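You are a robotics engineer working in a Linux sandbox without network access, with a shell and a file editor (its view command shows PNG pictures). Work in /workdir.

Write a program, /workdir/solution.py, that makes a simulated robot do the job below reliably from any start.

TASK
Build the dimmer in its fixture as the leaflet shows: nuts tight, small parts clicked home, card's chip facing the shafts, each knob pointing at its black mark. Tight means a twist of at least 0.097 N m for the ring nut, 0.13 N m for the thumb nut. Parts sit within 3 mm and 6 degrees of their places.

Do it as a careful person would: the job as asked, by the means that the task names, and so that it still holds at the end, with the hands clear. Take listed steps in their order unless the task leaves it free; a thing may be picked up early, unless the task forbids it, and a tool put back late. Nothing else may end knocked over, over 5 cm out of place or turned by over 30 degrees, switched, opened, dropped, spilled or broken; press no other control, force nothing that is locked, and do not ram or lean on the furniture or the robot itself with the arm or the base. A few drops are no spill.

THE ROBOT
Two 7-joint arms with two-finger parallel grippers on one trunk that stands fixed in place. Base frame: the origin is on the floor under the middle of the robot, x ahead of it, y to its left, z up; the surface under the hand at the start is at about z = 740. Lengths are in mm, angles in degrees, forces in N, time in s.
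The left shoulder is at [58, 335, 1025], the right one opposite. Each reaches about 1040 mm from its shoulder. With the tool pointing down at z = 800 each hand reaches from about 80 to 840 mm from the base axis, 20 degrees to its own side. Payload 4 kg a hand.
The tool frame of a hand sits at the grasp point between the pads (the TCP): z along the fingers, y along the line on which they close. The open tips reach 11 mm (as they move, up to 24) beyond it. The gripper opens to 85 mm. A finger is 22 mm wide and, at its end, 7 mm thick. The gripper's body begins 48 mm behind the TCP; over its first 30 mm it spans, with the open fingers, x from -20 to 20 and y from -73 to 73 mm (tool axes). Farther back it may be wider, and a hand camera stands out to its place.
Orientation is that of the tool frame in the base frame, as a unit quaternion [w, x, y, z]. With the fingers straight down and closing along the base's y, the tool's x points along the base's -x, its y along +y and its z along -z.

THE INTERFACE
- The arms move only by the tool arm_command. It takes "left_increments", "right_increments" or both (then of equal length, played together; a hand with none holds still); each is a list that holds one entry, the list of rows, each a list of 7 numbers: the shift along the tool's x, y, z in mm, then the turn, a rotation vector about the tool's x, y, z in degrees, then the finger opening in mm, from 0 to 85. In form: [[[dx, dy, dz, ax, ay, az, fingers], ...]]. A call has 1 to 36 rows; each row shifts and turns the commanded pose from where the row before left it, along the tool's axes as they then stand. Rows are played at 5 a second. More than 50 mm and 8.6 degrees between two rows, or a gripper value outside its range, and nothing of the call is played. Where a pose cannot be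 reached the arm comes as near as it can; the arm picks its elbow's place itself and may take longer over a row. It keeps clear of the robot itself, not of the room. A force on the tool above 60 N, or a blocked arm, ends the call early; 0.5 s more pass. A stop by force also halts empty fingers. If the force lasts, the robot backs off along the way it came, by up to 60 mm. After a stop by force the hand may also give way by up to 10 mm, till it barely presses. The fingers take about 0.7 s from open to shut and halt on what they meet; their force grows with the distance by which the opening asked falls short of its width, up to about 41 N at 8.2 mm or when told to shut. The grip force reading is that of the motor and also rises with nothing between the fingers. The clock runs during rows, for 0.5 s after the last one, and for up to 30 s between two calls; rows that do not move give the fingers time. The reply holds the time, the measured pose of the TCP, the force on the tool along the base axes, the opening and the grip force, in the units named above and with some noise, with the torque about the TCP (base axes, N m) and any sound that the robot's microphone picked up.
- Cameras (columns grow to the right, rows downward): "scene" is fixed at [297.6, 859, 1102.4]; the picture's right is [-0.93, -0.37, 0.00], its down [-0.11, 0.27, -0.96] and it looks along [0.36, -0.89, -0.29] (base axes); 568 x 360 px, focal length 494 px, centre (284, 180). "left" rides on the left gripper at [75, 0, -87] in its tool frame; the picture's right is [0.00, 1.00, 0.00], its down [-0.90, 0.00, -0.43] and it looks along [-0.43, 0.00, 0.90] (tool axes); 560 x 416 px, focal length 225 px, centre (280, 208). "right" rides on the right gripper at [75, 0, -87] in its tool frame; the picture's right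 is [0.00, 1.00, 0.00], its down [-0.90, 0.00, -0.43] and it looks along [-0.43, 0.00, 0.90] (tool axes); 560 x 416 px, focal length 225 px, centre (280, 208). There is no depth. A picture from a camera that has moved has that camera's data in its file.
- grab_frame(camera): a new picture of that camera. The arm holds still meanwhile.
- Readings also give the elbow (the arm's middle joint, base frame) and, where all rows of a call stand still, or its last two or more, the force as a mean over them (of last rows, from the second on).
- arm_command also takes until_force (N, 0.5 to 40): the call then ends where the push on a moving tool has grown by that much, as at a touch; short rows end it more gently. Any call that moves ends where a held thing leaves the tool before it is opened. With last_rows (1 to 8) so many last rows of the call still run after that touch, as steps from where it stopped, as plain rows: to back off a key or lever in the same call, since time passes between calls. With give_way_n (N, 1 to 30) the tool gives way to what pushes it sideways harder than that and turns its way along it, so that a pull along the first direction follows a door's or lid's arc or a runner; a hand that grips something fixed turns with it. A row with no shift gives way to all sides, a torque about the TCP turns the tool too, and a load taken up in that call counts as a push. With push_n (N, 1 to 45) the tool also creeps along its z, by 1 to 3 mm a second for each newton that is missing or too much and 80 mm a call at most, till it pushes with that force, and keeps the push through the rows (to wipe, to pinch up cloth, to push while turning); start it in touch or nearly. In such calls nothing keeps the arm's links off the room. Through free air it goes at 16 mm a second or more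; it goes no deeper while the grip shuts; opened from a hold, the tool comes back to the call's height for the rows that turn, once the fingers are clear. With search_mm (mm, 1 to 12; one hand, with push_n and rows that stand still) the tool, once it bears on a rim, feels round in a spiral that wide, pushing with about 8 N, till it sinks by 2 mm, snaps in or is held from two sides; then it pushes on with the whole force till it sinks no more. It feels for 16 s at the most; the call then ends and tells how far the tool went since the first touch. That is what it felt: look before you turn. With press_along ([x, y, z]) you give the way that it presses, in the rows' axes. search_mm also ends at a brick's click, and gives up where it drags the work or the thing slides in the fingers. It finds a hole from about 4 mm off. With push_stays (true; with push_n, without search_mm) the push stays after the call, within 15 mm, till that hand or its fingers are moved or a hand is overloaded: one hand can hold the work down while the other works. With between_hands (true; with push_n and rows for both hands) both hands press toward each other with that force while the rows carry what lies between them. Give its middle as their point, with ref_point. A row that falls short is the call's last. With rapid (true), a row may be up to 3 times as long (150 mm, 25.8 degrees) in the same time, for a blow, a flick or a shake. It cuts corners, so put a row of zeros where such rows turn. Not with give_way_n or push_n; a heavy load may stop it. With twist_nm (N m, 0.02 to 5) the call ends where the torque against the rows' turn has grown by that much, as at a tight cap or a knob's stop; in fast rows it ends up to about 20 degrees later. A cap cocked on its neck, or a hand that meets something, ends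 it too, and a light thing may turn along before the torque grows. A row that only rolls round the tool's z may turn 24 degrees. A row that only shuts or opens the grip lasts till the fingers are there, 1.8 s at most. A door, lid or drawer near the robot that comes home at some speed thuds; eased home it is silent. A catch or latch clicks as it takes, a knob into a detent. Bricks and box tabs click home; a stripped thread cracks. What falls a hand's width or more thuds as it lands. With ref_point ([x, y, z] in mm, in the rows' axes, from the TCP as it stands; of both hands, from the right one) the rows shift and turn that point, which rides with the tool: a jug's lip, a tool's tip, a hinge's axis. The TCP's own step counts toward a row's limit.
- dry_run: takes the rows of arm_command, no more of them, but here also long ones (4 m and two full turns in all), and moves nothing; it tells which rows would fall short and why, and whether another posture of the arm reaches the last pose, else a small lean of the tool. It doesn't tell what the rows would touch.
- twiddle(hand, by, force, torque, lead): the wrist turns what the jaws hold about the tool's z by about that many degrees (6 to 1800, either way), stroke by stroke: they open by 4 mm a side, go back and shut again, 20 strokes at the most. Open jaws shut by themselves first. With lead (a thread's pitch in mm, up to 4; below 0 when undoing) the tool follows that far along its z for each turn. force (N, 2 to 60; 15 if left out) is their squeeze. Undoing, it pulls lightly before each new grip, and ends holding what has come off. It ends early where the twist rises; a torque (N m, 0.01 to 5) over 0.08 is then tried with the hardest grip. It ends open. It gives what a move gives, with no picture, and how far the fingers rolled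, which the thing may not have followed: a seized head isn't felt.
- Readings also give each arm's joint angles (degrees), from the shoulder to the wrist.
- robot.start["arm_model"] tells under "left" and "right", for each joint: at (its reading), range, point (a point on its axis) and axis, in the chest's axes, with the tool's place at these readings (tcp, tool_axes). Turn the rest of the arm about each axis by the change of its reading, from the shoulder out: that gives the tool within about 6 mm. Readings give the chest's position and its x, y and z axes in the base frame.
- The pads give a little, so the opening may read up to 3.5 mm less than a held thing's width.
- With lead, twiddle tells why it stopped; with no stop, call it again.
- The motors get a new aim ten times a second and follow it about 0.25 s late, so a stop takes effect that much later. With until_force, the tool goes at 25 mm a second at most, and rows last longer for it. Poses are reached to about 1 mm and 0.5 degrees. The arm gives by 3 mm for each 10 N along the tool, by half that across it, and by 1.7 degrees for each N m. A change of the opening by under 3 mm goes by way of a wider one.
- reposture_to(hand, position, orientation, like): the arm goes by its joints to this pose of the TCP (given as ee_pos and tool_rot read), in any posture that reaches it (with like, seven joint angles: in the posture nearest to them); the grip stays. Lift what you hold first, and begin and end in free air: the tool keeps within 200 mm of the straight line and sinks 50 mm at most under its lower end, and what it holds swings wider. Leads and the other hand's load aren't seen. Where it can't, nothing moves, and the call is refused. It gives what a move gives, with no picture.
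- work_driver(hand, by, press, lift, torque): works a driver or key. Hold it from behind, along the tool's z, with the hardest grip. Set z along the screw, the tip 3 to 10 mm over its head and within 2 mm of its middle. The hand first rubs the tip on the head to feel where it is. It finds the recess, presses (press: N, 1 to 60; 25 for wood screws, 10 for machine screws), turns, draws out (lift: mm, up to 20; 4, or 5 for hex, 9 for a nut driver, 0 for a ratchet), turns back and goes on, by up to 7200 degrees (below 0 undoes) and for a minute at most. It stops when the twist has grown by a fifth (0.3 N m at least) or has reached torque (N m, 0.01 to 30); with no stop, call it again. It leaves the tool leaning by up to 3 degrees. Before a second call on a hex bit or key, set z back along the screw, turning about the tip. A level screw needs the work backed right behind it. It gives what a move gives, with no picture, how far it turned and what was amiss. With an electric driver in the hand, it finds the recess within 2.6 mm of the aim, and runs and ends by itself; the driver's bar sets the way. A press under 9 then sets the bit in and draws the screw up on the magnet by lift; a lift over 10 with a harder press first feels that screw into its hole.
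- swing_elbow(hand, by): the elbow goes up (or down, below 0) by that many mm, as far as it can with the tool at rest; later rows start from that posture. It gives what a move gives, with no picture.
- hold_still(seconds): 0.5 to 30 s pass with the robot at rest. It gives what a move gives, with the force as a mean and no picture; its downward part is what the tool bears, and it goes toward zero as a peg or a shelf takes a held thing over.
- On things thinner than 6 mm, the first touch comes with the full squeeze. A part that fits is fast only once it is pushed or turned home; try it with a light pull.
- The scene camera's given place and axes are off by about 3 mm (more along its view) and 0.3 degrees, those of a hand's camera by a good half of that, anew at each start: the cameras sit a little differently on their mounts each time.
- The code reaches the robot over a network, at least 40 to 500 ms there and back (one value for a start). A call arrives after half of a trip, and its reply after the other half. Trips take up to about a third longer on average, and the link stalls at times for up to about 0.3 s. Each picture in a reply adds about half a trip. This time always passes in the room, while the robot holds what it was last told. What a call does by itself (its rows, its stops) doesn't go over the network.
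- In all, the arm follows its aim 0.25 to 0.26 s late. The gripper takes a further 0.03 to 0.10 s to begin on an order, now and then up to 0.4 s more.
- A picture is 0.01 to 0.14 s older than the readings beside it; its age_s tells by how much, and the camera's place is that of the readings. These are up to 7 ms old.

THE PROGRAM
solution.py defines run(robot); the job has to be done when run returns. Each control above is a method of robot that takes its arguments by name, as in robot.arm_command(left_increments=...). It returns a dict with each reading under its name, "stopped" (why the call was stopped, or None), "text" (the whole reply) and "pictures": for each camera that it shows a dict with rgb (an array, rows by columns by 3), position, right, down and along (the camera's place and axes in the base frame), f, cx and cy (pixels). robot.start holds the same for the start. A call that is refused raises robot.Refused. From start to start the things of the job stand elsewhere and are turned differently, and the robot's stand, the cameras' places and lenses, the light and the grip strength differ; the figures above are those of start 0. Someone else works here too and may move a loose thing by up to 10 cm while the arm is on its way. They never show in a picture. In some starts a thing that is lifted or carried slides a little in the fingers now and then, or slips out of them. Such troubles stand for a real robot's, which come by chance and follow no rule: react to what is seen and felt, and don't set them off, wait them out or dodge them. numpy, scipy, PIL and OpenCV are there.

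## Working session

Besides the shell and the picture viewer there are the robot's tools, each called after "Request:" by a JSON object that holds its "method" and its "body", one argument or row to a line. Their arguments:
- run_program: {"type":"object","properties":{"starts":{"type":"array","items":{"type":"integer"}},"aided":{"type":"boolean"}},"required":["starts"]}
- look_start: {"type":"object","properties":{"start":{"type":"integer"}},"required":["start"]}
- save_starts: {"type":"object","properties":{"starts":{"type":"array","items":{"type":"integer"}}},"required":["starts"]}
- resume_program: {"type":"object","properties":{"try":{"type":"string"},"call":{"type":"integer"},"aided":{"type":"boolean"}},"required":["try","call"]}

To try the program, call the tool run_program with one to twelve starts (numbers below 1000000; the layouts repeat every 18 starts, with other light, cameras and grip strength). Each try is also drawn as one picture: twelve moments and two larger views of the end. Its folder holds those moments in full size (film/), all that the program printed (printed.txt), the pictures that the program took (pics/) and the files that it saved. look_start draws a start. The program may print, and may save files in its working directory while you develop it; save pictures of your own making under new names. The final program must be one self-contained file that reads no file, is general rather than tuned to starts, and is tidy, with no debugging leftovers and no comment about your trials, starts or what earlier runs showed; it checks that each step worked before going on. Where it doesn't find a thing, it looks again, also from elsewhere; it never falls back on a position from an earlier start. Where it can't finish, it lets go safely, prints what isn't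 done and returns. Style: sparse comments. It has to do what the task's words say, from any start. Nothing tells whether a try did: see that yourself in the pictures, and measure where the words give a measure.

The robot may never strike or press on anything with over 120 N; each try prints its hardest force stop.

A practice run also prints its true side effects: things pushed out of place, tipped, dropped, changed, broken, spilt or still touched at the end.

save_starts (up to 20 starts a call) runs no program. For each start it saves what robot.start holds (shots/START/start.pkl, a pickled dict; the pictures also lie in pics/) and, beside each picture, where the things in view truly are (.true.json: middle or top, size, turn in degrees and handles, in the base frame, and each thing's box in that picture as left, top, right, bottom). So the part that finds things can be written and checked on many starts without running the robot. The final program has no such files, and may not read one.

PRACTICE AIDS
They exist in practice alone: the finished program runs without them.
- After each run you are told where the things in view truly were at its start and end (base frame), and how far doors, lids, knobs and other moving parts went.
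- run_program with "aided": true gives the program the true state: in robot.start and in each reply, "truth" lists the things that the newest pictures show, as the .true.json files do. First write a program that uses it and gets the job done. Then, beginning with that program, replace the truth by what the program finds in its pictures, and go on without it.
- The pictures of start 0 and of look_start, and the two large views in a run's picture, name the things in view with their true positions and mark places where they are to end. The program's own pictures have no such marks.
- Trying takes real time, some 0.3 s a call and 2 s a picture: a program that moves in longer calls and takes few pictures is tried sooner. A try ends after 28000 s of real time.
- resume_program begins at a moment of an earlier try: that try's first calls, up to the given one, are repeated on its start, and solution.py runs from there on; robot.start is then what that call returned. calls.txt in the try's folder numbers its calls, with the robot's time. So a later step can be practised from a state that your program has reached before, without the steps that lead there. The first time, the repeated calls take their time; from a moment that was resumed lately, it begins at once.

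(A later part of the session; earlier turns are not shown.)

```bash
cd /workdir && cat src/e_find.py
```

```text
# ---------------------------------------------------------------- finding things

CELL = 4.0


def seen_from_above(views, colours, middle, height):
    """A grid of points at this height over the bench, and the share of views in which each has these colours."""
    P = middle + np.stack([*np.mgrid[-100:101, -140:141] * CELL, np.full((201, 281), height)], 2)
    total, seen = np.zeros((2, *P.shape[:2]), np.float32)
    for view in views:
        u = view.project(P).astype(np.float32)
        labels = cv2.remap(view.labels, u, None, cv2.INTER_NEAREST, borderValue=LABEL["hidden"])
        total += coloured(labels, colours)
        seen += labels != LABEL["hidden"]
    return P, np.where(seen > 0, total / np.maximum(seen, 1), 0.25).astype(np.float32)


def slab_guesses(kind, views, middle, count):
    """Poses at which a large part's top face fits the colours seen from above."""
    _, _, z, hx, hy, hz = kind.shape.boxes[0]
    P, chart = seen_from_above(views, kind.colours, middle, z + hz)
    n = int((np.hypot(hx, hy) + 12) / CELL)
    Q = np.stack([*np.mgrid[-n:n + 1, -n:n + 1] * CELL, np.zeros((2 * n + 1, 2 * n + 1))], 2)
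    yaws, scores = np.arange(-88, 92, 4), []
    for yaw in yaws:
        out = abs(Q @ rot(Z * yaw))[..., :2] - (hx, hy)
        face = (out.max(2) < 0) & (out.max(2) > (-12 if kind is fixture_kind else -hx))
        bands = [(abs(out[..., k] - 8) < 5) & (out[..., 1 - k] < 0) for k in (0, 1)]
        scores.append(np.minimum(*[cv2.filter2D(chart, -1, np.float32(face / face.sum() - band / band.sum()))
                                   for band in bands]))
    best, yaw = np.max(scores, 0), yaws[np.argmax(scores, 0)]
    for _ in range(count):
        peak = np.unravel_index(best.argmax(), best.shape)
        if best[peak] > 0.2:
            yield flat(*P[peak][:2], middle[2], yaw[peak]), best[peak]
        best[np.linalg.norm(P - P[peak], axis=2) < 70] = 0


def settle_on(thing, views, others=(), span=5.0, turn=3.0):
    """The part nearby on the same floor, as its edges show it."""
    kind, angles = thing.kind, np.arange(-turn, turn + 0.1, 1.5 if thing.kind.large else 6)
    poses = [T @ thing.rest for T in turned(thing.ground, angles)]
    T, _ = sweep(kind.shape, poses, grid(span, max(span / 6, 0.6)), views, others)
    T = fit(kind.shape, T, views, frame=T @ inv(thing.rest), others=others)
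    return Thing(kind, T, support(kind.shape, T, views, others)[0], thing.fall)


def find_large(kind, views, middle, others=()):
    found = []
    for T, _ in slab_guesses(kind, views, middle, 4):
        if clearance(apply(T, [(0, 0, 1)]), others) > 0:
            near = [view for view in views if view.shows(apply(T, kind.shape.points[::5])).mean() > 0.2]
            found += [settle_on(Thing(kind, guess), near, others, 12, 4.5) for guess in turned(T, (0, 180)) if near]
        if found and max(thing.score for thing in found) > 0.6:
            break
    return max(found, key=lambda thing: thing.score, default=None)


def fit_askew(kind, place, roll, views):
    """The raised or tilted pose over this place on the bench that suits the edges best."""
    poses = [place @ pose(R=rot(Z * yaw) @ rot((pitch, roll, 0)))
             for pitch, yaw in lattice(range(-18, 19, 6), (-6, -2, 2, 6))]
    poses = [shifted(T, Z * (place[2, 3] - apply(T, kind.shape.skin)[:, 2].min())) for T in poses]
    shifts = lattice(range(-15, 16, 3), range(-9, 10, 3), range(0, 45, 4)) @ place[:3, :3].T
    return fit(kind.shape, sweep(kind.shape, poses, shifts, views)[0], views, (20,) * 6, (6, 5, 4, 4, 3, 3, 2, 2, 1.5))


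def find_askew(kind, views, middle, others):
    """A large part that has fallen into the fixture or onto other things."""
    guesses = [Thing(kind, shifted(T, -Z * height), score) for height in (0, 15, 30)
               for T, score in slab_guesses(kind, views, middle + Z * height, 4) if T[0, 3] < middle[0] + 280]
    best = Thing(kind, others[0].pose, 0.0)
    for guess in [best, *distinct(guesses, 0, 30)[:4]]:
        seen = [view.shows(apply(guess.pose, kind.shape.points[::5])).mean() for view in views]
        near = [views[k] for k in np.argsort(seen)[-3:] if seen[k] > 0.3]
        for place, roll in itertools.product(turned(guess.pose, (0, 180)) if near else (), (0, -16, 16)):
            T = fit_askew(kind, place, roll, near)
            share = max(silhouette(view, kind, T) or 0 for view in views)
            score = support(kind.shape, T, near, others)[0] * min(share / 0.45, 1)
            if score > best.score and apply(T, kind.shape.skin)[:, 2].min() > middle[2] - 5:
                best = Thing(kind, T, score)
        if best.score > 0.64:
            break
    return best


def floor_under(p, table, others):
    """The height of the bench at p, or of the large thing that lies there."""
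    heights = [table]
    for shape, T in others:
        x, y, _ = apply(inv(T), p)
        heights += [T[2, 3] + z + hz for bx, by, z, hx, hy, hz in shape.boxes
                    if hx > 20 and abs(x - bx) < hx and abs(y - by) < hy]
    return max(heights)


def lookalike(view, kind, window=np.s_[:]):
    """The pixels that may belong to a part of this kind."""
    return coloured(view.labels[window], kind.colours) & (kind is not fuse_kind or view.ridges[window])


def silhouette(view, kind, T, bench_around=False):
    """The share of the part's colours on its face, less that just outside its outline; None if too little shows."""
    corners = view.project(apply(T, kind.shape.skin))
    low, high = np.floor(corners.min(0) - 6).astype(int), np.ceil(corners.max(0) + 7).astype(int)
    if (low < -6).any() or (high > view.size + 6).any():
        return None
    low, high = np.maximum(low, 0), np.minimum(high, view.size)
    window = np.s_[low[1]:high[1], low[0]:high[0]]
    labels = view.labels[window]

    def paint(solids):
        mask = np.zeros(labels.shape, np.uint8)
        for P in solids:
            u = np.rint(8 * (view.project(apply(T, P)) - low)).astype(np.int32)
            cv2.fillConvexPoly(mask, cv2.convexHull(u), 1, shift=3)
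        return mask

    whole, upright = paint(kind.shape.solids), T[2, 2] > 0.9
    face = paint(kind.face.solids) if kind.face and upright else whole
    inside = cv2.erode(face, None) > paint([bore(kind)] if kind.bore and upright else [])
    band = cv2.dilate(whole, None, iterations=3) > cv2.dilate(whole, None)
    clear, own = labels != LABEL["hidden"], lookalike(view, kind, window)
    if (inside & clear).sum() <= 0.7 * inside.sum() or not (band & clear).any():
        return None
    ground = (labels[band & clear] == LABEL["bench"]).mean() if bench_around else 1
    return (own[inside & clear].mean() - own[band & clear].mean()) * min(0.6 + ground, 1)


def bore(kind):
    return kind.bore * around(ROUND) + Z * kind.shape.bounds[1][2]


def hull(pixels):
    """The middle and the area of the pixels' convex hull."""
    m = cv2.moments(cv2.convexHull(pixels.astype(np.float32)))
    return np.array([m["m10"], m["m01"]]) / (m["m00"] + 1e-9), m["m00"]


def blobs(mask):
    mask = cv2.morphologyEx(mask.astype(np.uint8), cv2.MORPH_OPEN, np.ones((2, 2), np.uint8))
    contours = cv2.findContours(mask, cv2.RETR_LIST, cv2.CHAIN_APPROX_SIMPLE)[0]
    return [hull(contour - 0.5) for contour in contours if cv2.contourArea(contour, True) < -2]


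def on_bench(p, middle):
    return abs(p[0] - middle[0]) < 400 and abs(p[1] - middle[1]) < 560


def small_guesses(kind, view, middle, others):
    """Poses at which a blob of the part's colour, or a nut's dark hole, has about the right size."""
    signs = [(shape.skin, coloured(view.labels, kind.colours)) for shape in (kind.shape, kind.face) if shape]
    if kind.bore:
        signs.append((bore(kind), view.holes))
    low = [thing for thing in others if thing.kind in (fixture_kind, tray_kind)]
    for P, mask in signs:
        for pixel, area in blobs(mask):
            p = view.meets(pixel, middle[2] + P[:, 2].mean())
            if on_bench(p, middle):
                T = flat(*p[:2], floor_under(p, middle[2], low))
                centre, expected = hull(view.project(apply(T, P)))
                if 0.35 * expected < area < 1.8 * expected:
                    yield shifted(T, p - view.meets(centre, p[2]))


def hole_light(view, kind, T):
    """The brightness of the middle of a part's top, as a share of that around it."""
    top = Z * kind.shape.skin[:, 2].max()
    middle, rim = (view.colour(apply(T, top + r * around(np.arange(0, 360, 30)))).sum(1) for r in (1.0, 5.6))
    return middle.mean() / (np.median(rim) + 1)


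def pointer(view, T):
    """The heading of the white line on a knob's top, and how clearly it stands out."""
    radii, across = np.arange(2.0, 7.6, 0.5), np.arange(-2.5, 2.6, 0.25)
    angles = np.arange(0, 360, 4)
    white = view.colour(apply(T, Z * 18.3 + radii[:, None, None] * around(angles))).min(2)
    ground, along = np.median(white), np.percentile(white, 35, axis=0)
    angle, aside = angles[white.mean(0).argmax()], 0.0
    for _ in range(3):
        out, side = around([angle, angle + 90])
        P = Z * 18.3 + radii[:, None, None] * out + (across + aside)[:, None] * side
        strip = view.colour(apply(T, P)).min(2) - ground
        weight = np.maximum(strip - 0.4 * strip.max(1, keepdims=True), 1e-3)
        trust = np.minimum(weight.max(1), np.median(weight.max(1))) ** 2
        slope, aside = np.polyfit(radii, aside + (weight * across).sum(1) / weight.sum(1), 1, w=trust)
        angle += np.degrees(slope)
    return heading(T[:3, :3] @ around(angle)), (along.max() - ground) / (along.max() + 1)


def gloss(view, T):
    """How brightly the lights are mirrored in a lens's dome."""
    P = grid(4.6, 0.4)
    white = view.colour(apply(T, Z * 16.5 + P[np.linalg.norm(P, axis=1) < 4.6])).min(1)
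    return np.percentile(white, 96) - np.percentile(white, 30)


def shows_pins(view, T):
    return view.glints[view.pixels(apply(T, grid(13, 1) + Z * 13))].sum() > 5


def marks_seen(view, kind, T):
    """For each of the part's marks that faces the camera, whether it shows."""
    found = []
    for points, colours in kind.marks:
        pixels = view.pixels(apply(T, points), [(kind.shape, T)])
        found += list(coloured(view.labels[pixels], colours) if colours else view.glints[pixels])
    return found


def in_holder(view, thing):
    """Whether the card or the fuse is in its place on the tray; there the fuse shows more by edges than by colour."""
    share = silhouette(view, thing.kind, thing.pose) or 0
    return share + support(*thing, [view])[0] > 0.53 if thing.kind is fuse_kind else share > 0.3


def sighting(kind, view, T, table, others):
    """The part near T in this view, scored by outline, edges and marks."""
    if kind.period:
        thing = settle_on(Thing(kind, T), [view], others, 1.5, 90)
    else:
        T = fit(kind.shape, T, [view], (20, 20, 0, 0, 0, 0), (2, 1.5, 1.5), others=others)
        thing = Thing(kind, T, support(kind.shape, T, [view], others)[0])
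    thing.score = (silhouette(view, kind, thing.pose, T[2, 3] < table + 1) or 0) * min(0.3 + thing.score, 1)
    if (hole_light(view, kind, thing.pose) < 0.6) != (kind in NUTS):
        thing.score *= 0.4
    if kind.shape in (KNOB, RELAY):
        angle, clearly = pointer(view, thing.pose)
        if (clearly > 0.2) != (kind.shape is KNOB):
            thing.score *= 0.6
        if kind.shape is KNOB:
            thing.pose = flat(*thing.at, angle)
    if kind.shape is LENS and gloss(view, thing.pose) < 45 or kind is relay_kind and shows_pins(view, thing.pose):
        thing.score *= 0.69
    return thing


def distinct(things, least, gap=12):
    kept = []
    for thing in sorted(things, key=lambda thing: -thing.score):
        if thing.score > least and all(apart(thing.ground, other.ground) > gap for other in kept):
            kept.append(thing)
    return kept


def find_small(views, middle, others, near=lambda p: True):
    """The small parts that stand upright in these views, the surest first; near tells which places count."""
    found = []
    for kind, view in itertools.product(SMALL, views):
        for T in small_guesses(kind, view, middle, others):
            if not near(T[:3, 3]):
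                continue
            heights = [10 if other.kind is tray_kind and kind.shape is LENS else 4 for other in others]
            free = all(clearance(apply(T, [Z * height]), [other]) > 3 for height, other in zip(heights, others))
            in_sight = view.shows(apply(T, [Z * kind.shape.bounds[1][2]]), others)[0]
            if free and in_sight and (silhouette(view, kind, T) or 0) > 0.3:
                thing = sighting(kind, view, T, middle[2], others)
                agree = [silhouette(second, kind, thing.pose) for second in views if second is not view
                         and second.shows(thing.skin, others).mean() > 0.8]
                agree = [share for share in agree if share is not None]
                thing.score *= np.clip(0.6 + np.mean(agree), 0.6, 1) if agree else 0.95
                found.append(thing)
    return distinct(found, 0.45)


def fallen_guesses(kind, view, middle, others, near):
    """For each blob of the part's colour and each way to lie, the pose that fills the blob best."""
    levels = {middle[2], *[T[2, 3] + z + hz for shape, T in others for _, _, z, hx, _, hz in shape.boxes if hx > 20]}
    for pixel, area in blobs(lookalike(view, kind)):
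        for level in sorted(levels, reverse=True):
            p = view.meets(pixel, level + 4)
            if floor_under(p, middle[2], others) >= level:
                break
        for fall, rest in enumerate(kind.rests if near(p) else ()):
            found = []
            for yaw in range(0, 360, 20 if kind.period or abs(rest[2, 2]) < 0.9 else 360):
                T = flat(*p[:2], level, yaw) @ rest
                centre, expected = hull(view.project(apply(T, kind.shape.skin)))
                if not 0.25 * expected < area < 2.5 * expected:
                    break
                T = shifted(T, p - view.meets(centre, p[2]))
                found.append(Thing(kind, T, silhouette(view, kind, T) or 0, fall))
            best = max(found, key=lambda thing: thing.score, default=None)
            if best and best.score > 0.3:
                yield best
                yield Thing(kind, turned(best.ground, [180])[0] @ rest, best.score, fall)


def judge(thing, views, others):
    """Scores a part by how well its outline, edges and marks agree with the views."""
    kind, T, upright = thing.kind, thing.pose, thing.ground

    def outlined(U):
        return np.mean([share for share in (silhouette(view, kind, U) for view in views) if share is not None] or 0)

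    thing.score = outlined(T) * min(0.3 + support(kind.shape, T, views, others)[0], 1)
    if kind is fuse_kind:
        thing.score -= max(0, *(outlined(T @ pose(Y * y)) for y in (-32, 32)))  # a stripe that goes on is no fuse
    marks = [seen for view in views for seen in marks_seen(view, kind, T)]
    thing.score *= 0.6 + np.mean(marks) if marks and thing.fall else 1
    if kind is ring_kind and T[2, 2] < -0.9:
        thing.score = 0.0  # its ends look alike; only the thread tells them apart
    if kind.shape is KNOB and abs(T[2, 2]) > 0.9:
        angle, clearly = max((pointer(view, upright) for view in views), key=lambda reading: reading[1])
        thing.score *= 1 if (clearly > 0.3) == (not thing.fall) else 0.6
        thing.pose = T if thing.fall else flat(*thing.at, angle)
    return thing


def propped(thing, eye, views, others):
    """The part as it would lean on something or lie on top of it, on the line of sight from the eye."""
    kind, centre = thing.kind, thing.centre
    frame, sideways = pose(centre, thing.ground[:3, :3]), 20 * (kind is not fuse_kind)
    poses = [frame @ pose(R=rot(turn)) @ inv(frame) @ thing.pose
             for turn in lattice(range(-20, 21, 10), range(-sideways, sideways + 1, 10), (-7, 0, 7))]
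    ray = np.outer(range(-6, 36, 2), eye - centre) / (eye - centre)[2]
    T = sweep(kind.shape, poses, (ray[:, None] + grid(2, 1)).reshape(-1, 3), views)[0]
    T = fit(kind.shape, T, views, (20, 20, 20, 20, sideways, 20), frame=T @ inv(thing.pose) @ frame, others=others)
    return Thing(kind, T, fall=thing.fall, askew=True)


def find_fallen(kind, views, middle, others, near):
    """Parts of this kind however they lie, the surest first; near tells which places count."""
    guesses = [(thing, view) for view in views for thing in fallen_guesses(kind, view, middle, others, near)]
    found = []
    for guess, source in sorted(guesses, key=lambda guess: -guess[0].score)[:40]:
        seeing = [view for view in views if view.shows(guess.skin + 4 * Z, others).mean() > 0.7]
        if not seeing:
            continue
        thing = judge(settle_on(guess, seeing, others, 2.5, 12), seeing, others)
        found.append(thing)
        if len(seeing) > 1 and kind.period:
            leaning = propped(settle_on(guess, [source], (), 2.5, 12), source.camera[:3, 3], seeing[:4], others)
            cuts_in = (thing.fall or kind is fuse_kind) and clearance(thing.skin, others) < -1.3
            if cuts_in or leaning.centre[2] > thing.centre[2] + 3:
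                found.append(judge(leaning, seeing, others))
                thing.score *= 0.8 if cuts_in else 1
    return distinct(found, 0.3)
```

```bash
cd /workdir && sed -n 1,400p src/f_job.py
```

```text
# ---------------------------------------------------------------- the job

@dataclasses.dataclass(eq=False)
class Step:
    """A part and its seat on the base part; rim is the height over the seat at which it first can touch."""
    name: str
    kind: Kind
    base: Kind
    seat: np.ndarray
    rim: float
    push: float = 0.0
    thread: float = 0.0
    pitch: float = 0.0
    torque: float = 0.0

    @property
    def top(self):
        return self.kind.shape.bounds[1][2]


MARK = 135.0
CLICKS = ("snap", "click")
STEPS = [
    Step("board", board_kind, fixture_kind, flat(0, 0, 20), 7),
    Step("relay", relay_kind, board_kind, flat(13, 40, 2.5), 4.5, push=18),
    Step("card", card_kind, board_kind, flat(13, 0, 2), 5.3, push=14),
    Step("fuse", fuse_kind, board_kind, flat(13, -40.6, 9.5), 6.5, push=26),
    Step("cover", cover_kind, fixture_kind, flat(0, 0, 14), 55),
    *[Step(f"{side} thumb nut", thumb_kind, fixture_kind, flat(0, y, 44), 13, thread=4.8, pitch=0.8, torque=0.13)
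      for side, y in (("left", STUD_Y), ("right", -STUD_Y))],
    *[Step(f"ring nut of the {colour} channel", ring_kind, board_kind, flat(SHAFT_X, y, 24), 25,
           thread=5.4, pitch=0.9, torque=0.097) for colour, y in CHANNELS.items()],
    *[Step(f"{colour} lens", lens_kinds[colour], cover_kind, flat(LENS_X, y, 24), 6, push=12)
      for colour, y in CHANNELS.items()],
    *[Step(f"{colour} knob", knob_kinds[colour], board_kind, flat(SHAFT_X, y, 35, MARK), 14, push=15)
      for colour, y in CHANNELS.items()],
]
IN_TRAY = {card_kind: flat(25, 45, 4), fuse_kind: flat(24.5, -45, 15.3)}
# Places to look from, beside the fixture: x, y outward, height, yaw, lean.
STATIONS = [(-50, 215, 160, 10, 0), (50, 215, 150, 179, 25), (-95, 125, 160, -15, 0), (70, 335, 150, 170, 25),
            (-75, 345, 160, 35, 0), (70, 125, 150, 190, 30)]
FIXTURE_VIEWS = [(30, 50, 95, 0, 30), (20, 50, 110, 0, 0), (-10, 40, 110, 90, 0), (-30, 50, 110, 179, 12)]
PARK = (-120, 400, 160, 170, 0)
BENCH = np.array([600.0, 0.0, 740.0])


class Job:
    def __init__(self, robot):
        self.robot = robot
        self.arms = [Arm(robot, name) for name in ("left", "right")]
        self.middle = BENCH
        self.built, self.loose, self.views = [Thing(fixture_kind, np.eye(4))], [], []
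        self.in_tray, self.dismissed, self.lying, self.lost = set(IN_TRAY), [], [], {}
        self.placed, self.dropped, self.wary, self.rolled = False, False, False, 0.0

    # ------------------------------------------------------------ moving

    def assembly(self, arm):
        return [Thing(thing.kind, arm.fixture @ thing.pose) for thing in self.built]

    @property
    def frame(self):
        """The fixture's pose for planning; each arm has its own, which differs a little."""
        return self.arms[0].fixture

    def heard(self, *sounds):
        return any(sound in arm.sounds for arm in self.arms for sound in sounds)

    def listen_anew(self):
        for arm in self.arms:
            arm.sounds = ""

    def other(self, arm):
        return self.arms[arm is self.arms[0]]

    def handiest(self, T):
        """The arm to work at this pose in the fixture's frame, and the place as that arm has it."""
        def cost(arm):
            tool = downward(apply(arm.fixture, T[:3, 3]) + Z * 25)
            return max(arm.stretch(tool), 715) + apart(arm.now, tool) / 100

        arm = min(self.arms, key=cost)
        return arm, apply(arm.fixture, T[:3, 3])

    def station(self, arm, x, y, height, yaw, lean):
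        return arm.eased(downward(self.middle + (x, y * arm.side, height), yaw * arm.side, lean))

    def headroom(self, arm, T, P):
        """How far the tool has to rise from T for its points P to pass over everything."""
        P = apply(T, P)
        least = 86 if not arm.load else 24 if any(thing.kind is cover_kind for thing in self.built) else 34
        rise = self.middle[2] + least - P[:, 2].min()
        for thing in self.assembly(arm) + self.loose if arm.load else ():
            Q, (low, high) = apply(inv(thing.ground), P), thing.kind.shape.bounds
            over = ((Q > low - 22) & (Q < high + 22))[:, :2].all(1)
            if over.any():
                rise = max(rise, thing.skin[:, 2].max() + 12 - P[over, 2].min())
        return rise

    def route(self, arm, target):
        """Up, across at a safe height and down again, keeping away from the leaflet behind the fixture."""
        corners = []
        if apart(arm.aim, target) > 60:
            corners = [shifted(T, -X * max(T[0, 3] - self.middle[0] - 40, 0)) for T in (arm.aim, target)]
        path = arm.path([*corners, target], 17 if arm.load else 28)
        P = gripper(round(max(arm.width, arm.fingers))).skin[::3]
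        if arm.load:
            P = np.vstack([P, apply(arm.load.pose, arm.load.kind.shape.skin)])
        heights = np.array([T[2, 3] + self.headroom(arm, arm.eased(T, REACH + 2), P) for T in path])
        steps = abs(np.subtract.outer(*[np.arange(len(path))] * 2))
        heights = (heights - 12 * np.maximum(steps - 1, 0)).max(1)
        if not arm.load:
            heights = np.maximum(heights, [T[2, 3] for T in path])
        return [arm.eased(pose((*T[:2, 3], z), T[:3, :3]), REACH + 2) for T, z in zip(path, heights)]

    def travel(self, arm, target, fingers=None):
        """Takes the tool to the target, or with a load to a place above it; the other hand keeps away."""
        other = self.other(arm)
        if apart(other.now, self.station(other, *PARK)) > 40:
            self.travel_alone(other, self.station(other, *PARK))
        self.travel_alone(arm, target, fingers)

    def travel_alone(self, arm, target, fingers=None):
        way = self.route(arm, target)
        reply = arm.go(*way, *[target] * (not arm.load), fingers=fingers, speed=21 if arm.load else 32, rest=3)
        self.check_grip(arm)
        if reply["stopped"] or apart(arm.now, target) > 12:
            raise Trouble(f"the {arm.name} hand did not get to its place: {reply['stopped']}")

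    def both_to(self, station):
        moves = {}
        for arm in self.arms:
            target = self.station(arm, *station)
            moves[arm] = arm.rows(self.route(arm, target) + [target], 85)
        together(moves, rest=3)

    # ------------------------------------------------------------ looking

    def find_fixture(self):
        pictures = self.robot.start["pictures"]
        views = [View(arm.eye, pictures[arm.name], arm.width) for arm in self.arms]
        views.append(View(Eye(pictures["scene"], np.eye(4)), pictures["scene"]))
        for station in STATIONS:
            for T, _ in slab_guesses(fixture_kind, views, BENCH, 1):
                self.middle = T[:3, 3]
                if all(self.calibrate(arm, T) for arm in self.arms):
                    self.middle = np.mean([arm.fixture[:3, 3] for arm in self.arms], 0)
                    return
            self.middle = BENCH
            self.both_to(station)
            views = views[-4:] + [arm.look() for arm in self.arms]
        raise Trouble("the fixture was not found")

    def calibrate(self, arm, T):
        views = []
        for station in FIXTURE_VIEWS:
            self.travel(arm, self.station(arm, *station))
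            views.append(arm.look())
        arm.eye.errors = np.zeros(7)
        arm.fixture = calibrate(arm.eye, sweep(FIXTURE, turned(T, range(-4, 5, 2)), grid(10, 1.5), views)[0], views)
        return support(FIXTURE, arm.fixture, views)[0] > 0.55

    def large(self, arm):
        return self.assembly(arm) + [thing for thing in self.loose if thing.kind.large]

    def survey(self, wanted):
        """Looks over the bench from one pair of places after another, till a part of this kind is seen."""
        self.loose, self.views, seen = [], [], []
        if wanted.large and self.wary:
            seen += self.look_round(*self.handiest(np.eye(4)), 170)
        elif wanted in self.lost:
            seen += self.look_round(*self.handiest(flat(*self.lost[wanted][:2, 3], 0)), 110)
        for k in range(0, len(STATIONS), 2):
            views = []
            for station in STATIONS[k:k + 2]:
                self.both_to(station)
                views += [arm.look() for arm in self.arms]
            self.views, seen = self.views or views, seen + views
            for kind in (tray_kind, cover_kind, board_kind):
                if all(thing.kind is not kind for thing in self.built + self.loose):
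                    self.loose += self.large_part(kind, views, seen if kind is wanted and self.wary else ())
            self.note(find_small(views, self.middle, self.large(self.arms[0])))
            if not self.candidates(wanted) and not wanted.large:
                self.note(self.fallen(wanted, seen, lambda p: on_bench(p, self.middle)))
            if self.candidates(wanted):
                return
        self.in_tray, self.dismissed = set(IN_TRAY), []
        raise Trouble(f"no {wanted.name} was found")

    def large_part(self, kind, views, after_fall):
        """The part, if it lies flat in the views or askew in those taken after a fall."""
        others = self.large(self.arms[0])
        found = find_large(kind, views, self.middle, others)
        score = found.score if found else 0
        if after_fall and score < 0.7:
            askew = find_askew(kind, after_fall, self.middle, others)
            if askew.score > max(score + 0.05, 0.52):
                return [askew]
        return [found] if score > 0.45 else []

    def fallen(self, kind, views, near):
        """Parts of this kind in any position, where nothing else is known to stand."""
        arm = self.arms[0]
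        taken = [thing for thing in self.assembly(arm) + self.loose if not thing.kind.large and thing.score > 0.75]

        def vacant(p):
            return near(p) and clearance(p[None], taken) > 3

        return find_fallen(kind, views, self.middle, self.large(arm), vacant)

    def note(self, things):
        """Takes up what was seen. Where a part's ends look alike, which is which is remembered."""
        for thing in things:
            if thing.kind is ring_kind or thing.kind.shape is KNOB and thing.lies and not thing.inverted:
                if any(apart(thing.pose, T) < 25 and thing.pose[:3, 2] @ T[:3, 2] < -0.5 for T in self.lying):
                    thing.turn_over()
                self.lying += [thing.pose] if thing.lies else []
        self.loose = [old for old in self.loose if old.kind.large
                      or all(apart(old.ground, new.ground) > 12 for new in things)] + things

    def candidates(self, kind):
        if kind in self.in_tray:
            return [Thing(kind, thing.pose @ IN_TRAY[kind]) for thing in self.loose if thing.kind is tray_kind]
        return [thing for thing in self.loose if thing.kind is kind and thing.score > 0.5
                and all(apart(thing.pose, T) > 20 for T in self.dismissed)]

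    def look_round(self, arm, p, height=75):
        """Pictures of the place p from up to three sides."""
        for yaw in (180, 110, 250):
            tool = arm.eased(downward(p + Z * height, arm.bearing(p) + yaw))
            rise = max(self.headroom(arm, tool, gripper(85).skin) - 6, 0)
            self.travel(arm, arm.eased(shifted(tool, unit(tool[:3, 0] * (1, 1, 0)) * -25 + Z * rise)), 85)
            yield arm.look()

    def look_closely(self, arm, thing):
        """Renews what is known of the things around the part, and returns it as it now stands."""
        kind, view = thing.kind, arm.look()
        in_tray = kind in self.in_tray
        for old in [old for old in self.loose if old.kind.large and apart(old.pose, thing.pose) < 100]:
            self.loose.remove(old)
            needed = old.kind is (tray_kind if in_tray else kind)
            new = settle_on(old, [view], self.large(arm))
            if new.score < 0.5 and needed:
                new = find_large(old.kind, [view], self.middle, self.large(arm))
            self.loose += [new] if new and new.score > 0.45 else [] if needed else [old]
        self.loose = [other for other in self.loose if other is not thing]

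        def near(p):
            return np.linalg.norm(p[:2] - thing.at[:2]) < 150

        def nearest():
            found = [new for new in self.candidates(kind) if near(new.at)]
            return min(found, key=lambda new: apart(new.pose, thing.pose), default=None)

        self.note(find_small([view], self.middle, self.large(arm), near))
        seen = nearest()
        if in_tray and seen and (kind is card_kind or kind in self.lost) and not in_holder(view, seen):
            self.in_tray.discard(kind)
            in_tray = seen = None
        sure = seen and seen.score > 0.7 and apart(seen.pose, thing.pose) < 12 and not thing.fall and not self.wary
        if not (sure or in_tray or kind.large):
            self.loose = [other for other in self.loose if other is not seen]
            found = self.fallen(kind, [view, *self.look_round(arm, (seen or thing).at)], near)
            self.note([dataclasses.replace(new, seer=arm) for new in found])
            seen = nearest()
        return seen

    # ------------------------------------------------------------ planning

    def obstacles(self, thing):
        stored = [other for kind in self.in_tray - {thing.kind} for other in self.candidates(kind)]
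        return self.assembly(self.arms[0]) + [other for other in self.loose if other is not thing] + stored

    def meeting(self, taker, hold):
        """The part's pose for a handover: both hands lean alike, each from its own side, above everything."""
        half = between(hold.tool[:3, 2], -Z) / 2
        ways = [rot(X * -half * taker.side) @ Z, rot(X * half * taker.side) @ -Z]
        R = Rotation.align_vectors(ways, [Z, hold.tool[:3, 2]])[0].as_matrix()
        low = apply(pose(R=R) @ hold.tool, gripper(round(hold.width)).skin)[:, 2].min()
        return pose((np.clip(self.middle[0] - 110, 480, 560), self.middle[1], self.middle[2] + 90 - low), R)

    def plan(self, thing, goals, before=None):
        """How to bring the part to one of the goals; one that lies goes from hand to hand."""
        kind, here = thing.kind, self.obstacles(before or thing)
        fixed = [part for part in self.assembly(self.arms[0]) if (kind, part.kind) != (fuse_kind, card_kind)]
        if not thing.lies:
            return choose(self.arms, kind.grips, thing.pose, goals, here, fixed)
        best = Plan()
        for giver, hold in itertools.product(self.arms, stub_grips(thing)):
            taker, opening = self.other(giver), hold.width + SPARE
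            T = self.meeting(taker, hold)
            cost = hold.cost + posture_cost(giver, thing.pose @ hold.tool, opening, here)
            if cost < best.cost and giver.reaches(T @ hold.tool):
                ends = goals if kind is card_kind else turned(pose(T[:3, 3]), range(0, 360, 90))
                then = choose([taker], high_grips(kind, hold), T, ends, [(gripper(round(hold.width)), T @ hold.tool)],
                              fixed)
                if cost + then.cost < best.cost:
                    best = Plan(cost + then.cost, giver, hold, T, then)
        return best

    def free_spots(self, thing):
        """Level poses on the bench at which the survey showed nothing but bench, the handiest first."""
        low, high = thing.kind.shape.bounds if thing.kind.large else np.outer((-1, 1), (22, 22, 0))
        P = lattice(np.arange(low[0] - 16, high[0] + 20, 8), np.arange(low[1] - 16, high[1] + 20, 8), [0])
        cells, share = seen_from_above(self.views, ("bench",), self.middle, 0)
        own = thing.kind.shape.distance(apply(inv(thing.pose), cells.reshape(-1, 3))).reshape(share.shape) < 6
        free, spots, large = (share > 0.3) | own, [], thing.kind.large
        for other in self.loose:
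            if other is not thing and not other.kind.large:
                free &= np.linalg.norm(cells - other.at, axis=2) > 14
        for x, y, yaw in lattice(range(-180, 161, 20), range(-400, 381, 20), range(0, 180, 15 if large else 45)):
            T = flat(*self.middle + (x, y, 0), yaw)
            i, j = np.rint((apply(T, P) - cells[0, 0])[:, :2].T / CELL).astype(int)
            if free[i.clip(0, free.shape[0] - 1), j.clip(0, free.shape[1] - 1)].all():
                spots += turned(T, (0, 180))
        near = thing.pose if large else pose(self.middle - X * 110)
        spots.sort(key=lambda T: apart(T, near) + 5 * max(
            min(np.linalg.norm((T[:3, 3] - arm.shoulder)[:2]) for arm in self.arms) - 640, 0))
        alike = 25 if thing.kind.period or thing.lies or thing.kind.shape is KNOB else 180
        kept = []
        for T in spots:
            if len(kept) < 60 and all(apart(T, U) > 50 or between(T[:3, 0], U[:3, 0]) > alike for U in kept):
                kept.append(T)
                yield T

    def plan_stop(self, thing, goals):
        """A plan for setting the part down where it can be gripped anew."""
        here, best = self.obstacles(thing), Plan()
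        rough, fall = rough_grips(thing, self.middle[2], here), thing.fall if thing.lies else 0
        attitude = rest = thing.kind.rests[fall]
        if any(grip.makeshift for grip in rough):
            under = flat(*thing.centre[:2], thing.skin[:, 2].min() - 3, heading(thing.ground[:3, 0]))
            attitude = inv(under) @ thing.pose
        for tried, spot in enumerate(self.free_spots(thing)):
            if self.plan(Thing(thing.kind, spot @ rest, fall=fall), goals, thing).cost < 18:
                plan = choose(self.arms, rough, thing.pose, [spot @ attitude], here, here)
                best = min(best, plan, key=lambda plan: plan.cost)
            if best.cost < 12 + tried / 2:
                break
        return best

    def plan_tipping(self, thing):
        """A plan for letting the part go nearly a quarter turn closer to upright, or else for moving it."""
        here, spots, best = self.obstacles(thing), list(self.free_spots(thing))[:32], Plan()
        starts = turned(thing.pose, range(0, 360, thing.kind.period or 45)) if thing.inverted else [thing.pose]
        for turn, above, choices in ((75, 7, corner_grips(thing)), (0, 3, rough_grips(thing, self.middle[2], here))):
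            end = pose(R=rot(Y * -turn)) @ thing.rest
            end = shifted(end, Z * (above - apply(end, thing.kind.shape.skin)[:, 2].min()))
            for T in starts if best.cost > 30 else ():
                plan = choose(self.arms, choices, T, [spot @ end for spot in spots], here, here)
                if plan.cost < best.cost:
                    best, thing.pose = plan, T
        return best

    # ------------------------------------------------------------ fetching

    def fetch(self, kind, goals):
        """Picks up a part of this kind with a grip that suits one of the goals; returns that plan."""
        for _ in range(12):
            if not self.candidates(kind):
                self.survey(kind)
            thing = min(self.candidates(kind), key=lambda thing: -thing.score if kind not in NUTS else
                        apart(thing.pose, goals[0]) - 2000 * min(thing.score, 0.7) + 500 * thing.lies)
            if thing.askew:
                plan, direct = self.plan_stop(thing, goals), None
            elif thing.inverted or thing.lies and not kind.stub:
                plan, direct = self.plan_tipping(thing), None
            else:
                plan = direct = self.plan(thing, goals)
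                if plan.cost > 25 and kind not in self.in_tray:
                    plan = min(plan, self.plan_stop(thing, goals), key=lambda plan: plan.cost)
            for cover in self.candidates(cover_kind) if plan.arm is None and not kind.large else ():
                if 0 < clearance(thing.centre[None], [cover], 30) < 30 and thing.at[2] < cover.at[2] + 25:
                    thing, plan = cover, self.plan_stop(cover, self.seats(STEPS[4]))
            if plan.arm is None:
                self.dismissed.append(thing.pose)
                raise Trouble(f"the {kind.name} is out of reach")
            arm, seen = plan.arm, self.approach(plan, thing)
            if seen is None:
                continue
            # A fuse that fell back may lie askew on its holder; it shows well only on the bench.
            unsure = kind is fuse_kind and kind in self.in_tray and self.wary
            self.take(arm, seen, plan.grip)
            if plan.then:
                arm = self.hand_over(plan)
            if unsure or plan.then and kind is not card_kind:
                self.set_aside(arm)
            elif plan is direct:
                return plan.then or plan
            else:
                self.put_down(arm, plan.goal)
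        raise Trouble(f"the {kind.name} could not be picked up")

    def approach(self, plan, thing):
        """Hovers over the part and returns it as it now stands, unless that calls for another plan."""
        arm, kind, tool = plan.arm, thing.kind, thing.pose @ plan.grip.tool
        up = max(42, max(self.middle[2] + 56, thing.ground[2, 3] + 50) + tip_depth(plan.grip.width) - tool[2, 3])
        hover, opening = arm.eased(shifted(tool, Z * up)), min(plan.grip.width + 24, 85)
```

```bash
cd /workdir && sed -n 400,760p src/f_job.py; cat src/z_dev.py
```

```text
        hover, opening = arm.eased(shifted(tool, Z * up)), min(plan.grip.width + 24, 85)
        self.travel(arm, hover, opening)
        if plan.grip.makeshift and thing.seer is arm:
            return thing
        seen = self.look_closely(arm, thing)
        if seen is None:
            self.dismissed += [thing.pose] if thing.score < 0.7 or self.wary and kind not in IN_TRAY else []
            return None
        if abs(seen.pose[2, 2]) > 0.9 and kind.period < 360 and (seen.fall or kind.shape is not KNOB):
            turn = wrap(heading(thing.pose[:3, 0]) - heading(seen.pose[:3, 0]))
            seen.pose = turned(seen.pose, [180 * round(turn / 180) if kind.period else turn])[0]
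        if apart(seen.ground, thing.ground) > 12 or np.linalg.norm(rotvec(inv(thing.pose) @ seen.pose)) > 15:
            return None
        cost = posture_cost(arm, seen.pose @ plan.grip.tool, plan.grip.width + SPARE, self.obstacles(seen))
        if plan.grip.makeshift or seen.askew or cost > plan.cost + 20:
            return None
        if arm.error(hover)[0] > 5:
            self.travel(arm, hover, opening)
        return seen

    def grasp(self, arm, thing, grip, way):
        """Comes in against the direction way and shuts the fingers on the part."""
        tool, opening = thing.pose @ grip.tool, grip.width + SPARE
        tips = apply(tool, Z * tip_depth(grip.width)) @ way - 11 * abs(tool[:3, 0] @ way)
        clear = min((thing.skin @ way).max() - tips + 4, (arm.at - tool[:3, 3]) @ way)
        arm.go(arm.eased(shifted(tool, way * clear), REACH + 2), fingers=opening, speed=5, rest=3, until_force=6)
        touch = 2.0 * (grip.makeshift or thing.kind is card_kind and thing.lies)
        if not arm.reply["stopped"]:
            arm.settle(shifted(tool, -way * touch), 0.9, 2, speed=5, until_force=5)
        if arm.error(tool)[0] > 2.5 + touch / 2:
            raise Trouble(f"the fingers did not get round the {thing.kind.name}")
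        arm.grip(0)
        slack = 6 if grip.makeshift else {fuse_kind: 1.2, cover_kind: 5}.get(thing.kind, 2)
        if not (1.2 if grip.makeshift else grip.width - min(slack, 2.5)) < arm.width < grip.width + slack:
            width = arm.width
            arm.grip(max(opening, width + RELEASE))
            raise Trouble(f"the fingers closed to {width} mm on the {thing.kind.name}")
        miss = apply(inv(arm.now), tool[:3, 3]) * (1, 0, 1)
        arm.load = Thing(thing.kind, pose(miss) @ inv(grip.tool), fall=thing.fall if thing.lies else 0)
        arm.held = arm.width

    def take(self, arm, thing, grip):
        self.in_tray.discard(thing.kind)
        self.grasp(arm, thing, grip, thing.ground[:3, 2])
        self.lying = [T for T in self.lying if apart(T, thing.pose) > 25]
        self.loose = [other for other in self.loose if other is not thing]
        arm.go(shifted(arm.aim, Z * 12), speed=4)
        self.check_grip(arm)

    def check_grip(self, arm):
        if arm.load and (arm.width < arm.held - 2.5 or "left the tool" in (arm.reply["stopped"] or "")):
            raise Trouble(f"the {arm.load.kind.name} slipped in the fingers or out of them")

    def hand_over(self, plan):
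        giver, taker, grip = plan.arm, plan.then.arm, plan.then.grip
        self.travel(giver, plan.goal @ inv(giver.load.pose))
        giver.settle(plan.goal @ inv(giver.load.pose), speed=15)
        self.check_grip(giver)
        thing = Thing(giver.load.kind, giver.now @ giver.load.pose)
        self.travel_alone(taker, shifted(thing.pose @ grip.tool, thing.pose[:3, 2] * 50), grip.width + SPARE)
        self.grasp(taker, thing, grip, thing.pose[:3, 2])
        self.let_go(giver, 50, -giver.now[:3, 2])
        self.check_grip(taker)
        return taker

    def set_aside(self, arm):
        """Puts the held part on a free piece of bench, or the upright card back into its slot."""
        thing, others = Thing(arm.load.kind, arm.now @ arm.load.pose, fall=arm.load.fall), self.obstacles(arm.load)
        slotted = thing.kind is card_kind and not thing.fall
        slots = [tray.pose @ IN_TRAY[card_kind] for tray in others if tray.kind is tray_kind and slotted]
        for T in itertools.chain(slots, (spot @ thing.rest for spot in self.free_spots(thing))):
            if posture_cost(arm, shifted(T, Z * 8) @ inv(arm.load.pose), arm.held + SPARE, others) < 14:
                self.put_down(arm, T)
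                self.in_tray |= {card_kind} if any(T is slot for slot in slots) else set()
                return
        raise Trouble(f"there is no free place for the {thing.kind.name}")

    def put_down(self, arm, T):
        tool = T @ inv(arm.load.pose)
        self.travel(arm, tool)
        arm.go(shifted(tool, Z * 14), speed=5, until_force=4)
        if not arm.reply["stopped"]:
            arm.go(shifted(tool, -Z * 10), speed=1.5, until_force=3)
        self.note([arm.load.kind.at_rest(T, self.middle[2])])
        self.let_go(arm)

    def let_go(self, arm, far=45, way=Z, aside=None):
        arm.load = None
        arm.grip(min(arm.width + RELEASE, 85))
        if aside is not None:
            arm.go(shifted(arm.aim, aside), rest=2)
        arm.go(shifted(arm.aim, way * 6), arm.eased(shifted(arm.aim, way * far), REACH + 2), speed=10, rest=3)

    # ------------------------------------------------------------ fitting

    def see_load(self, arm):
        """Finds out whether the part has slid or turned in the fingers."""
        view = arm.look()
        kind, T = arm.load.kind, view.tool @ arm.load.pose
        frame = flat(*apply(view.tool, Z * 18), heading(cross(view.tool[:3, 1], Z)))
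        tipped = [frame @ pose(R=rot(Y * a)) @ inv(frame) @ T for a in (range(-8, 9) if kind.large else [0])]
        U = sweep(kind.shape, tipped, -np.outer(np.arange(0, 12 if kind.large else 6, 0.5), Z), [view])[0]
        loose = (1, 0, 4, 0, 3, 0.5) if kind.large else (0.3, 0, 4, 0, 0, 0)
        U = fit(kind.shape, T, [view], loose, frame=frame, start=U)
        gain = support(kind.shape, U, [view])[0] - support(kind.shape, T, [view])[0]
        if kind.large and gain > -0.05 or kind is not fuse_kind and gain > 0.15 and T[2, 3] - U[2, 3] > 2.5:
            arm.load.pose = inv(view.tool) @ U
        if kind.shape is KNOB:
            angle, clearly = pointer(view, view.tool @ arm.load.pose)
            if clearly > 0.2 and abs(wrap(angle - heading(T[:3, 0]))) > 3.5:
                raise Trouble(f"the {kind.name} points another way than it did")

    def insert(self, arm, step, seat):
        """Brings the held part onto its seat, a nut onto its thread, the fuse into the mouth of its clips."""
        self.travel(arm, seat @ inv(arm.load.pose))
        for attempt, aside in enumerate((0, 0, 1.5, -1.5, 3, -3) if step.kind is fuse_kind else (0, 0, 0)):
            arm.settle(arm.eased(shifted(seat @ inv(arm.load.pose), Z * (step.rim + 9)), REACH + 2), 1.5, 2,
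                       speed=5, until_force=5)
            self.check_grip(arm)
            self.see_load(arm)
            tool = shifted(seat, X * aside) @ inv(arm.load.pose)
            arm.settle(arm.eased(shifted(tool, Z * (step.rim + 3)), REACH + 4), 0.6, 3, speed=3)
            if step.rim > 40:
                arm.go(shifted(tool, Z * 30), speed=4, until_force=4, rest=2)
            arm.go(shifted(tool, -Z * 2.5), speed=1.5, until_force=4)
            self.check_grip(arm)
            if step.kind is ring_kind and not attempt and arm.at[2] < tool[2, 3] + 2:
                arm.load.turn_over()
                raise Trouble(f"the {step.name} slid over its thread: it is upside down")
            sunk = tool[2, 3] + step.thread + (5.3 if step.kind is fuse_kind else 1.5)
            if not self.heard(*CLICKS) and step.kind is not fuse_kind and (step.push or arm.at[2] > sunk):
                arm.play([arm.still()] * 3, push_n=step.push or 9, search_mm=2.5 + 1.5 * attempt,
                         press_along=[float(v) for v in -arm.now[2, :3]])
                self.check_grip(arm)
            if self.heard(*CLICKS) or arm.at[2] < sunk and step.kind not in (relay_kind, card_kind):
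                return
            arm.go(shifted(arm.aim, Z * (tool[2, 3] + step.rim + 4 - arm.aim[2, 3])), speed=4)
        raise Trouble(f"the {step.name} did not go into its place")

    def seats(self, step):
        seat = self.frame @ next(thing for thing in self.built if thing.kind is step.base).pose @ step.seat
        return turned(seat, range(0, 360, 360 if step.kind.shape is KNOB else step.kind.period or 15))

    def place(self, step, plan):
        kind, arm, seat = step.kind, plan.arm, plan.arm.fixture @ inv(self.frame) @ plan.goal
        self.listen_anew()
        self.insert(arm, step, seat)
        # The back of a finger at the fuse's end would brush the card and pull it out.
        self.let_go(arm, aside=-Y * RELEASE / 2 if kind is fuse_kind else None)
        if kind.large:
            view, others = arm.look(), self.assembly(arm)
            seat = fit(kind.shape, seat, [view], (0.5, 0.5, 0, 0, 0, 0.3), others=others)
            if support(kind.shape, seat, [view], others)[0] < 0.45:
                raise Trouble(f"the {step.name} does not sit as it should")
        self.count_in(arm, kind, seat)

    def count_in(self, arm, kind, seat):
        self.built.append(Thing(kind, inv(arm.fixture) @ seat))
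        self.placed, self.rolled = True, 0.0

    def unplace(self):
        thing = self.built.pop()
        self.lost[thing.kind], self.placed = thing.pose, False

    def look_at_seat(self, step):
        """Counts a small part as placed if it has dropped right onto its seat."""
        seat, shape = inv(self.frame) @ self.seats(step)[0], step.kind.shape
        if not step.kind.large and apart(self.lost[step.kind], seat) < 25:
            arm, p = self.handiest(seat)
            views, others, seat = list(self.look_round(arm, p)), self.assembly(arm), arm.fixture @ seat
            shifts = lattice((-1, 0, 1), (-1, 0, 1), step.thread + np.arange(0, min(step.rim - 1.5, 5), 0.5))
            seen = judge(Thing(step.kind, sweep(shape, [seat], shifts, views, others)[0]), views, others)
            if support(*seen, views, others)[0] > 0.5 and (seen.score > 0.3 or step.kind is ring_kind):
                self.count_in(arm, step.kind, seat)
                self.listen_anew()

    def press_home(self, step):
        """Presses on the part with the shut finger tips, and tells whether it is home."""
        arm, p = self.handiest(self.built[STEPS.index(step) + 1].pose)
        tool = arm.over(p + Z * step.top, 180, 0)
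        self.travel(arm, arm.eased(shifted(tool, Z * 45)), 0)
        arm.settle(shifted(tool, Z * 10), speed=5, until_force=5)
        self.listen_anew()
        arm.go(shifted(tool, -Z * 4), speed=1.5, until_force=3)
        if arm.reply["stopped"] and not self.heard(*CLICKS):
            arm.go(shifted(tool, -Z * (GIVE * step.push + 3)), speed=1.5, until_force=step.push)
        home = self.heard(*CLICKS) or abs(arm.at[2] - tool[2, 3]) < 1.5
        arm.go(shifted(arm.aim, Z * 8), speed=4)
        arm.go(arm.eased(shifted(tool, Z * 45), REACH + 2), speed=10, rest=3)
        arm.grip(40)
        return home

    def shows_part(self):
        """Whether the last part's colour is seen in its place, if need be from several sides."""
        thing = self.built[-1]
        arm, p = self.handiest(thing.pose)
        shares = (silhouette(view, thing.kind, arm.fixture @ thing.pose) or 0
                  for view in itertools.chain([arm.look()], self.look_round(arm, p, 90)))
        return any(share > (0.15 if thing.kind.shape is LENS else 0.35) for share in shares)

    def screw_down(self, step):
        """Turns a nut till the twist has twice risen to well over the least that is asked."""
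        arm, p = self.handiest(self.built[-1].pose)
        width, yaw, full = step.kind.grips[0].width, arm.bearing(p) + 255, 360 * step.thread / step.pitch
        p, stiff, stops = p + Z * (2.5 if step.kind is ring_kind else 4.5), False, 0
        self.travel(arm, arm.eased(arm.over(p + Z * 45, yaw, width)), width + SPARE)
        for stroke in range(12):
            up = max(step.thread - step.pitch * self.rolled / 360, 1.0)
            arm.settle(arm.over(p + Z * up, yaw, width), 0.7, 3, fingers=width + SPARE, speed=5, until_force=5)
            if arm.reply["stopped"]:
                raise Trouble(f"the fingers did not get round the {step.name}")
            if not stroke:
                margin = float(np.clip(arm.grip(0)[arm.name + "_grasp_force"] / 22, 1.25, 1.5))
                if abs(arm.width - width) > 2:
                    self.unplace()
                    raise Trouble(f"the {step.name} is not on its thread")
                arm.grip(width + SPARE)
            crossed = stiff and self.rolled < 0.7 * full
            way, turn = (-1, 150) if crossed else (1, 60 if stiff else 900 if self.rolled < full + 360 else 360)
            reply = arm.read(self.robot.twiddle(hand=arm.name, by=way * turn, lead=way * step.pitch,
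                                                torque=step.torque * margin))
            arm.aim, arm.fingers = arm.now, min(arm.width, 85)
            self.rolled += way * abs(reply["fingers rolled"])
            stiff = not crossed and any(words in (reply["stopped"] or "") for words in ("torque asked", "too hard"))
            if stiff:
                stops += 1
            elif self.rolled < full:
                stops = 0
            else:
                margin = max(margin - 0.05, 1.1)  # weak fingers slip before the twist gets that high
            if stops > 1:
                return self.let_go(arm)
        raise Trouble(f"the {step.name} did not come tight")

    def check_pointer(self, step):
        """A fitted knob cannot be turned: one that is off its mark is pulled off and set on anew."""
        seat = self.built[-1].pose
        arm, p = self.handiest(seat)
        readings = (pointer(view, arm.fixture @ seat) for view in self.look_round(arm, p, 70))
        angle = next((angle for angle, clearly in readings if clearly > 0.2), None)
        if angle is None:
            raise Trouble(f"the pointer of the {step.name} was not seen")
        off = wrap(angle - heading((arm.fixture @ seat)[:3, 0]))
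        if abs(off) < 4.8:
            return
        seat, others = turned(seat, [off])[0], self.assembly(self.arms[0])[:-1]
        plan = choose(self.arms, step.kind.grips, self.frame @ seat, self.seats(step), others, others)
        if plan.arm:
            arm, knob = plan.arm, Thing(step.kind, plan.arm.fixture @ seat)
            self.travel(arm, arm.eased(shifted(knob.pose @ plan.grip.tool, Z * 42)), plan.grip.width + SPARE)
            self.grasp(arm, knob, plan.grip, Z)
            self.listen_anew()
            arm.go(shifted(arm.aim, Z * 8), speed=2, until_force=25, rest=2)
            if self.heard("pop"):
                self.unplace()
                arm.go(shifted(arm.aim, Z * (step.rim + 4)), speed=2)
                self.place(step, plan)
            else:
                arm.go(knob.pose @ plan.grip.tool, speed=1.5, until_force=15, rest=2)
                self.let_go(arm)
        raise Trouble(f"the {step.name} was {off:.0f} degrees off its mark")

    def do(self, step):
        pressed = self.placed
        if self.dropped and not self.placed:
            self.look_at_seat(step)
        self.dropped = False
        if not self.placed:
            self.place(step, self.fetch(step.kind, self.seats(step)))
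        popped = self.heard("pop")
        if step.thread:
            self.screw_down(step)
        elif step.push:
            home = self.heard(*CLICKS) or self.press_home(step)
            if not self.shows_part() or pressed and not home:
                self.unplace()
                raise Trouble(f"the {step.name} is not in its place")
            if not home:
                raise Trouble(f"the {step.name} did not click home")
        if popped or self.heard("pop"):
            self.mend(step)
        if step.kind.shape is KNOB:
            self.check_pointer(step)
        self.placed, self.dismissed = False, []

    def mend(self, step):
        """Something has popped out of its catch: presses on each part that lies open."""
        for earlier in itertools.takewhile(lambda earlier: not earlier.kind.large, STEPS[STEPS.index(step)::-1]):
            if earlier.push and not self.press_home(earlier):
                raise Trouble(f"the {earlier.name} has come loose")

    # ------------------------------------------------------------ recovering

    def retreat(self, arm, always=False):
        """Opens a hand and takes it away from the bench or from the other hand."""
        if np.linalg.norm(arm.at - self.other(arm).at) < 120:
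            self.let_go(arm, 35, -arm.now[:3, 2])
        elif always or arm.at[2] < self.middle[2] + 110:
            self.let_go(arm, 35)

    def abandon(self, arm):
        """Lets go of a part that is no longer held as it was; one that still hangs in the fingers is lowered first."""
        self.lost[arm.load.kind], self.dropped = inv(arm.fixture) @ arm.now @ arm.load.pose, True
        if arm.width > 1.2:
            arm.go(shifted(arm.aim, Z * (self.middle[2] + 25 - arm.at[2])), speed=3, until_force=3)
        self.retreat(arm, always=True)

    def back_off(self):
        """Puts down what a hand still holds, and raises the hands."""
        for arm in self.arms:
            if arm.load and arm.grip(0)[arm.name + "_width"] < (arm.held - 2.5 if arm.load.kind.large else 1.2):
                self.abandon(arm)
        for arm in sorted(self.arms, key=lambda arm: arm.load is not None):
            if arm.load:
                arm.held = arm.width
                arm.go(arm.eased(shifted(arm.aim, Z * 5), REACH + 2), speed=4)
            else:
                self.retreat(arm)
            if arm.cramped:
                arm.go_home()
            if arm.load:
                self.set_aside(arm)
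        self.loose = []

    def persist(self, name, action, *arguments):
        """Tries an action a few times, backing off after each failure."""
        for attempt in range(8):
            self.wary = attempt > 0
            try:
                if self.wary:
                    self.back_off()
                return action(*arguments)
            except Exception as trouble:
                print(f"{name}: {trouble}")
        raise Trouble(f"gave up on the {name}")

    def withdraw(self):
        try:
            self.back_off()
            self.both_to(PARK)
        except Exception as trouble:
            print(f"withdrawing: {trouble}")
            for arm in self.arms:
                if arm.load:
                    self.abandon(arm)
                self.retreat(arm)


def run(robot):
    job, left = Job(robot), list(STEPS)
    try:
        job.persist("fixture", job.find_fixture)
        while left:
            job.persist(left[0].name, job.do, left[0])
            left.pop(0)
    except Trouble as trouble:
        print(f"{trouble}; not done:", ", ".join(step.name for step in left))
    job.withdraw()
import pickle as _pk, os as _os, time as _tm
np.set_printoptions(precision=2, suppress=True, linewidth=200)
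_out = open('out.txt', 'w')
def say(*a): print(*a, file=_out, flush=True)
def six(T): return np.concatenate([T[:3, 3], rotvec(T)])
class Recorder:
    def __init__(s, robot, n=0):
        s.robot, s.start, s.Refused, s.n, s.pics = robot, robot.start, robot.Refused, n, 0
        s.file = open('calls.pkl', 'wb'); _pk.dump(('start', {}, robot.start), s.file); s.file.flush(); s.truth = {}
    def __getattr__(s, name):
        def call(**kw):
            try: r = getattr(s.robot, name)(**kw)
            except s.Refused as e:
                say('   REFUSED', name, e); _pk.dump((name, kw, str(e)), s.file); raise
            s.n += 1
            keep = dict(r)
            if r.get('pictures'): keep['pictures'] = {c: {**p, 'rgb': cv2.imencode('.png', p['rgb'][..., ::-1])[1]} for c, p in r['pictures'].items()}
            _pk.dump((name, kw, keep), s.file); s.file.flush()
            opt = ' '.join(f'{k[0]}{len(v[0])}' if k.endswith('increments') else f'{k}={v}' for k, v in kw.items() if k not in ('position', 'orientation'))
            line = f'   #{s.n} {name[:3]} {opt}'
            if name == 'grab_frame': line += f' pic{s.pics}'; s.pics += 1
            hands = [h for h in ('left', 'right') if h + '_increments' in kw or kw.get('hand') == h]
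            if 't' in r:
                line += f" t={r['t']}"
                for h in hands if len(hands) == 1 else []: line += f" {r[h+'_ee_pos']} F{r[h+'_force']} w{r[h+'_width']} g{r[h+'_grasp_force']}"
            if r.get('stopped'): line += ' STOP ' + str(r['stopped'])
            extra = [l for l in r.get('text', '').split('\n') if l.strip() and not l.startswith(('left_', 'right_', 't:', 'chest', 'left ', 'right ')) and l != r.get('stopped') and l not in str(r.get('stopped'))]
            if name != 'grab_frame' and extra: line += ' | ' + ' | '.join(extra)
            say(line.replace('the force on the tool changed by as much as was asked', 'force').replace("; the commanded pose now lies on the row's line, as far along as the tool got", ' [line]').replace('; the commanded pose is now the measured one', ' [meas]').replace('stopped in ', '').replace(' (right hand)', '').replace(' (left hand)', ''))
            return r
        return call
```

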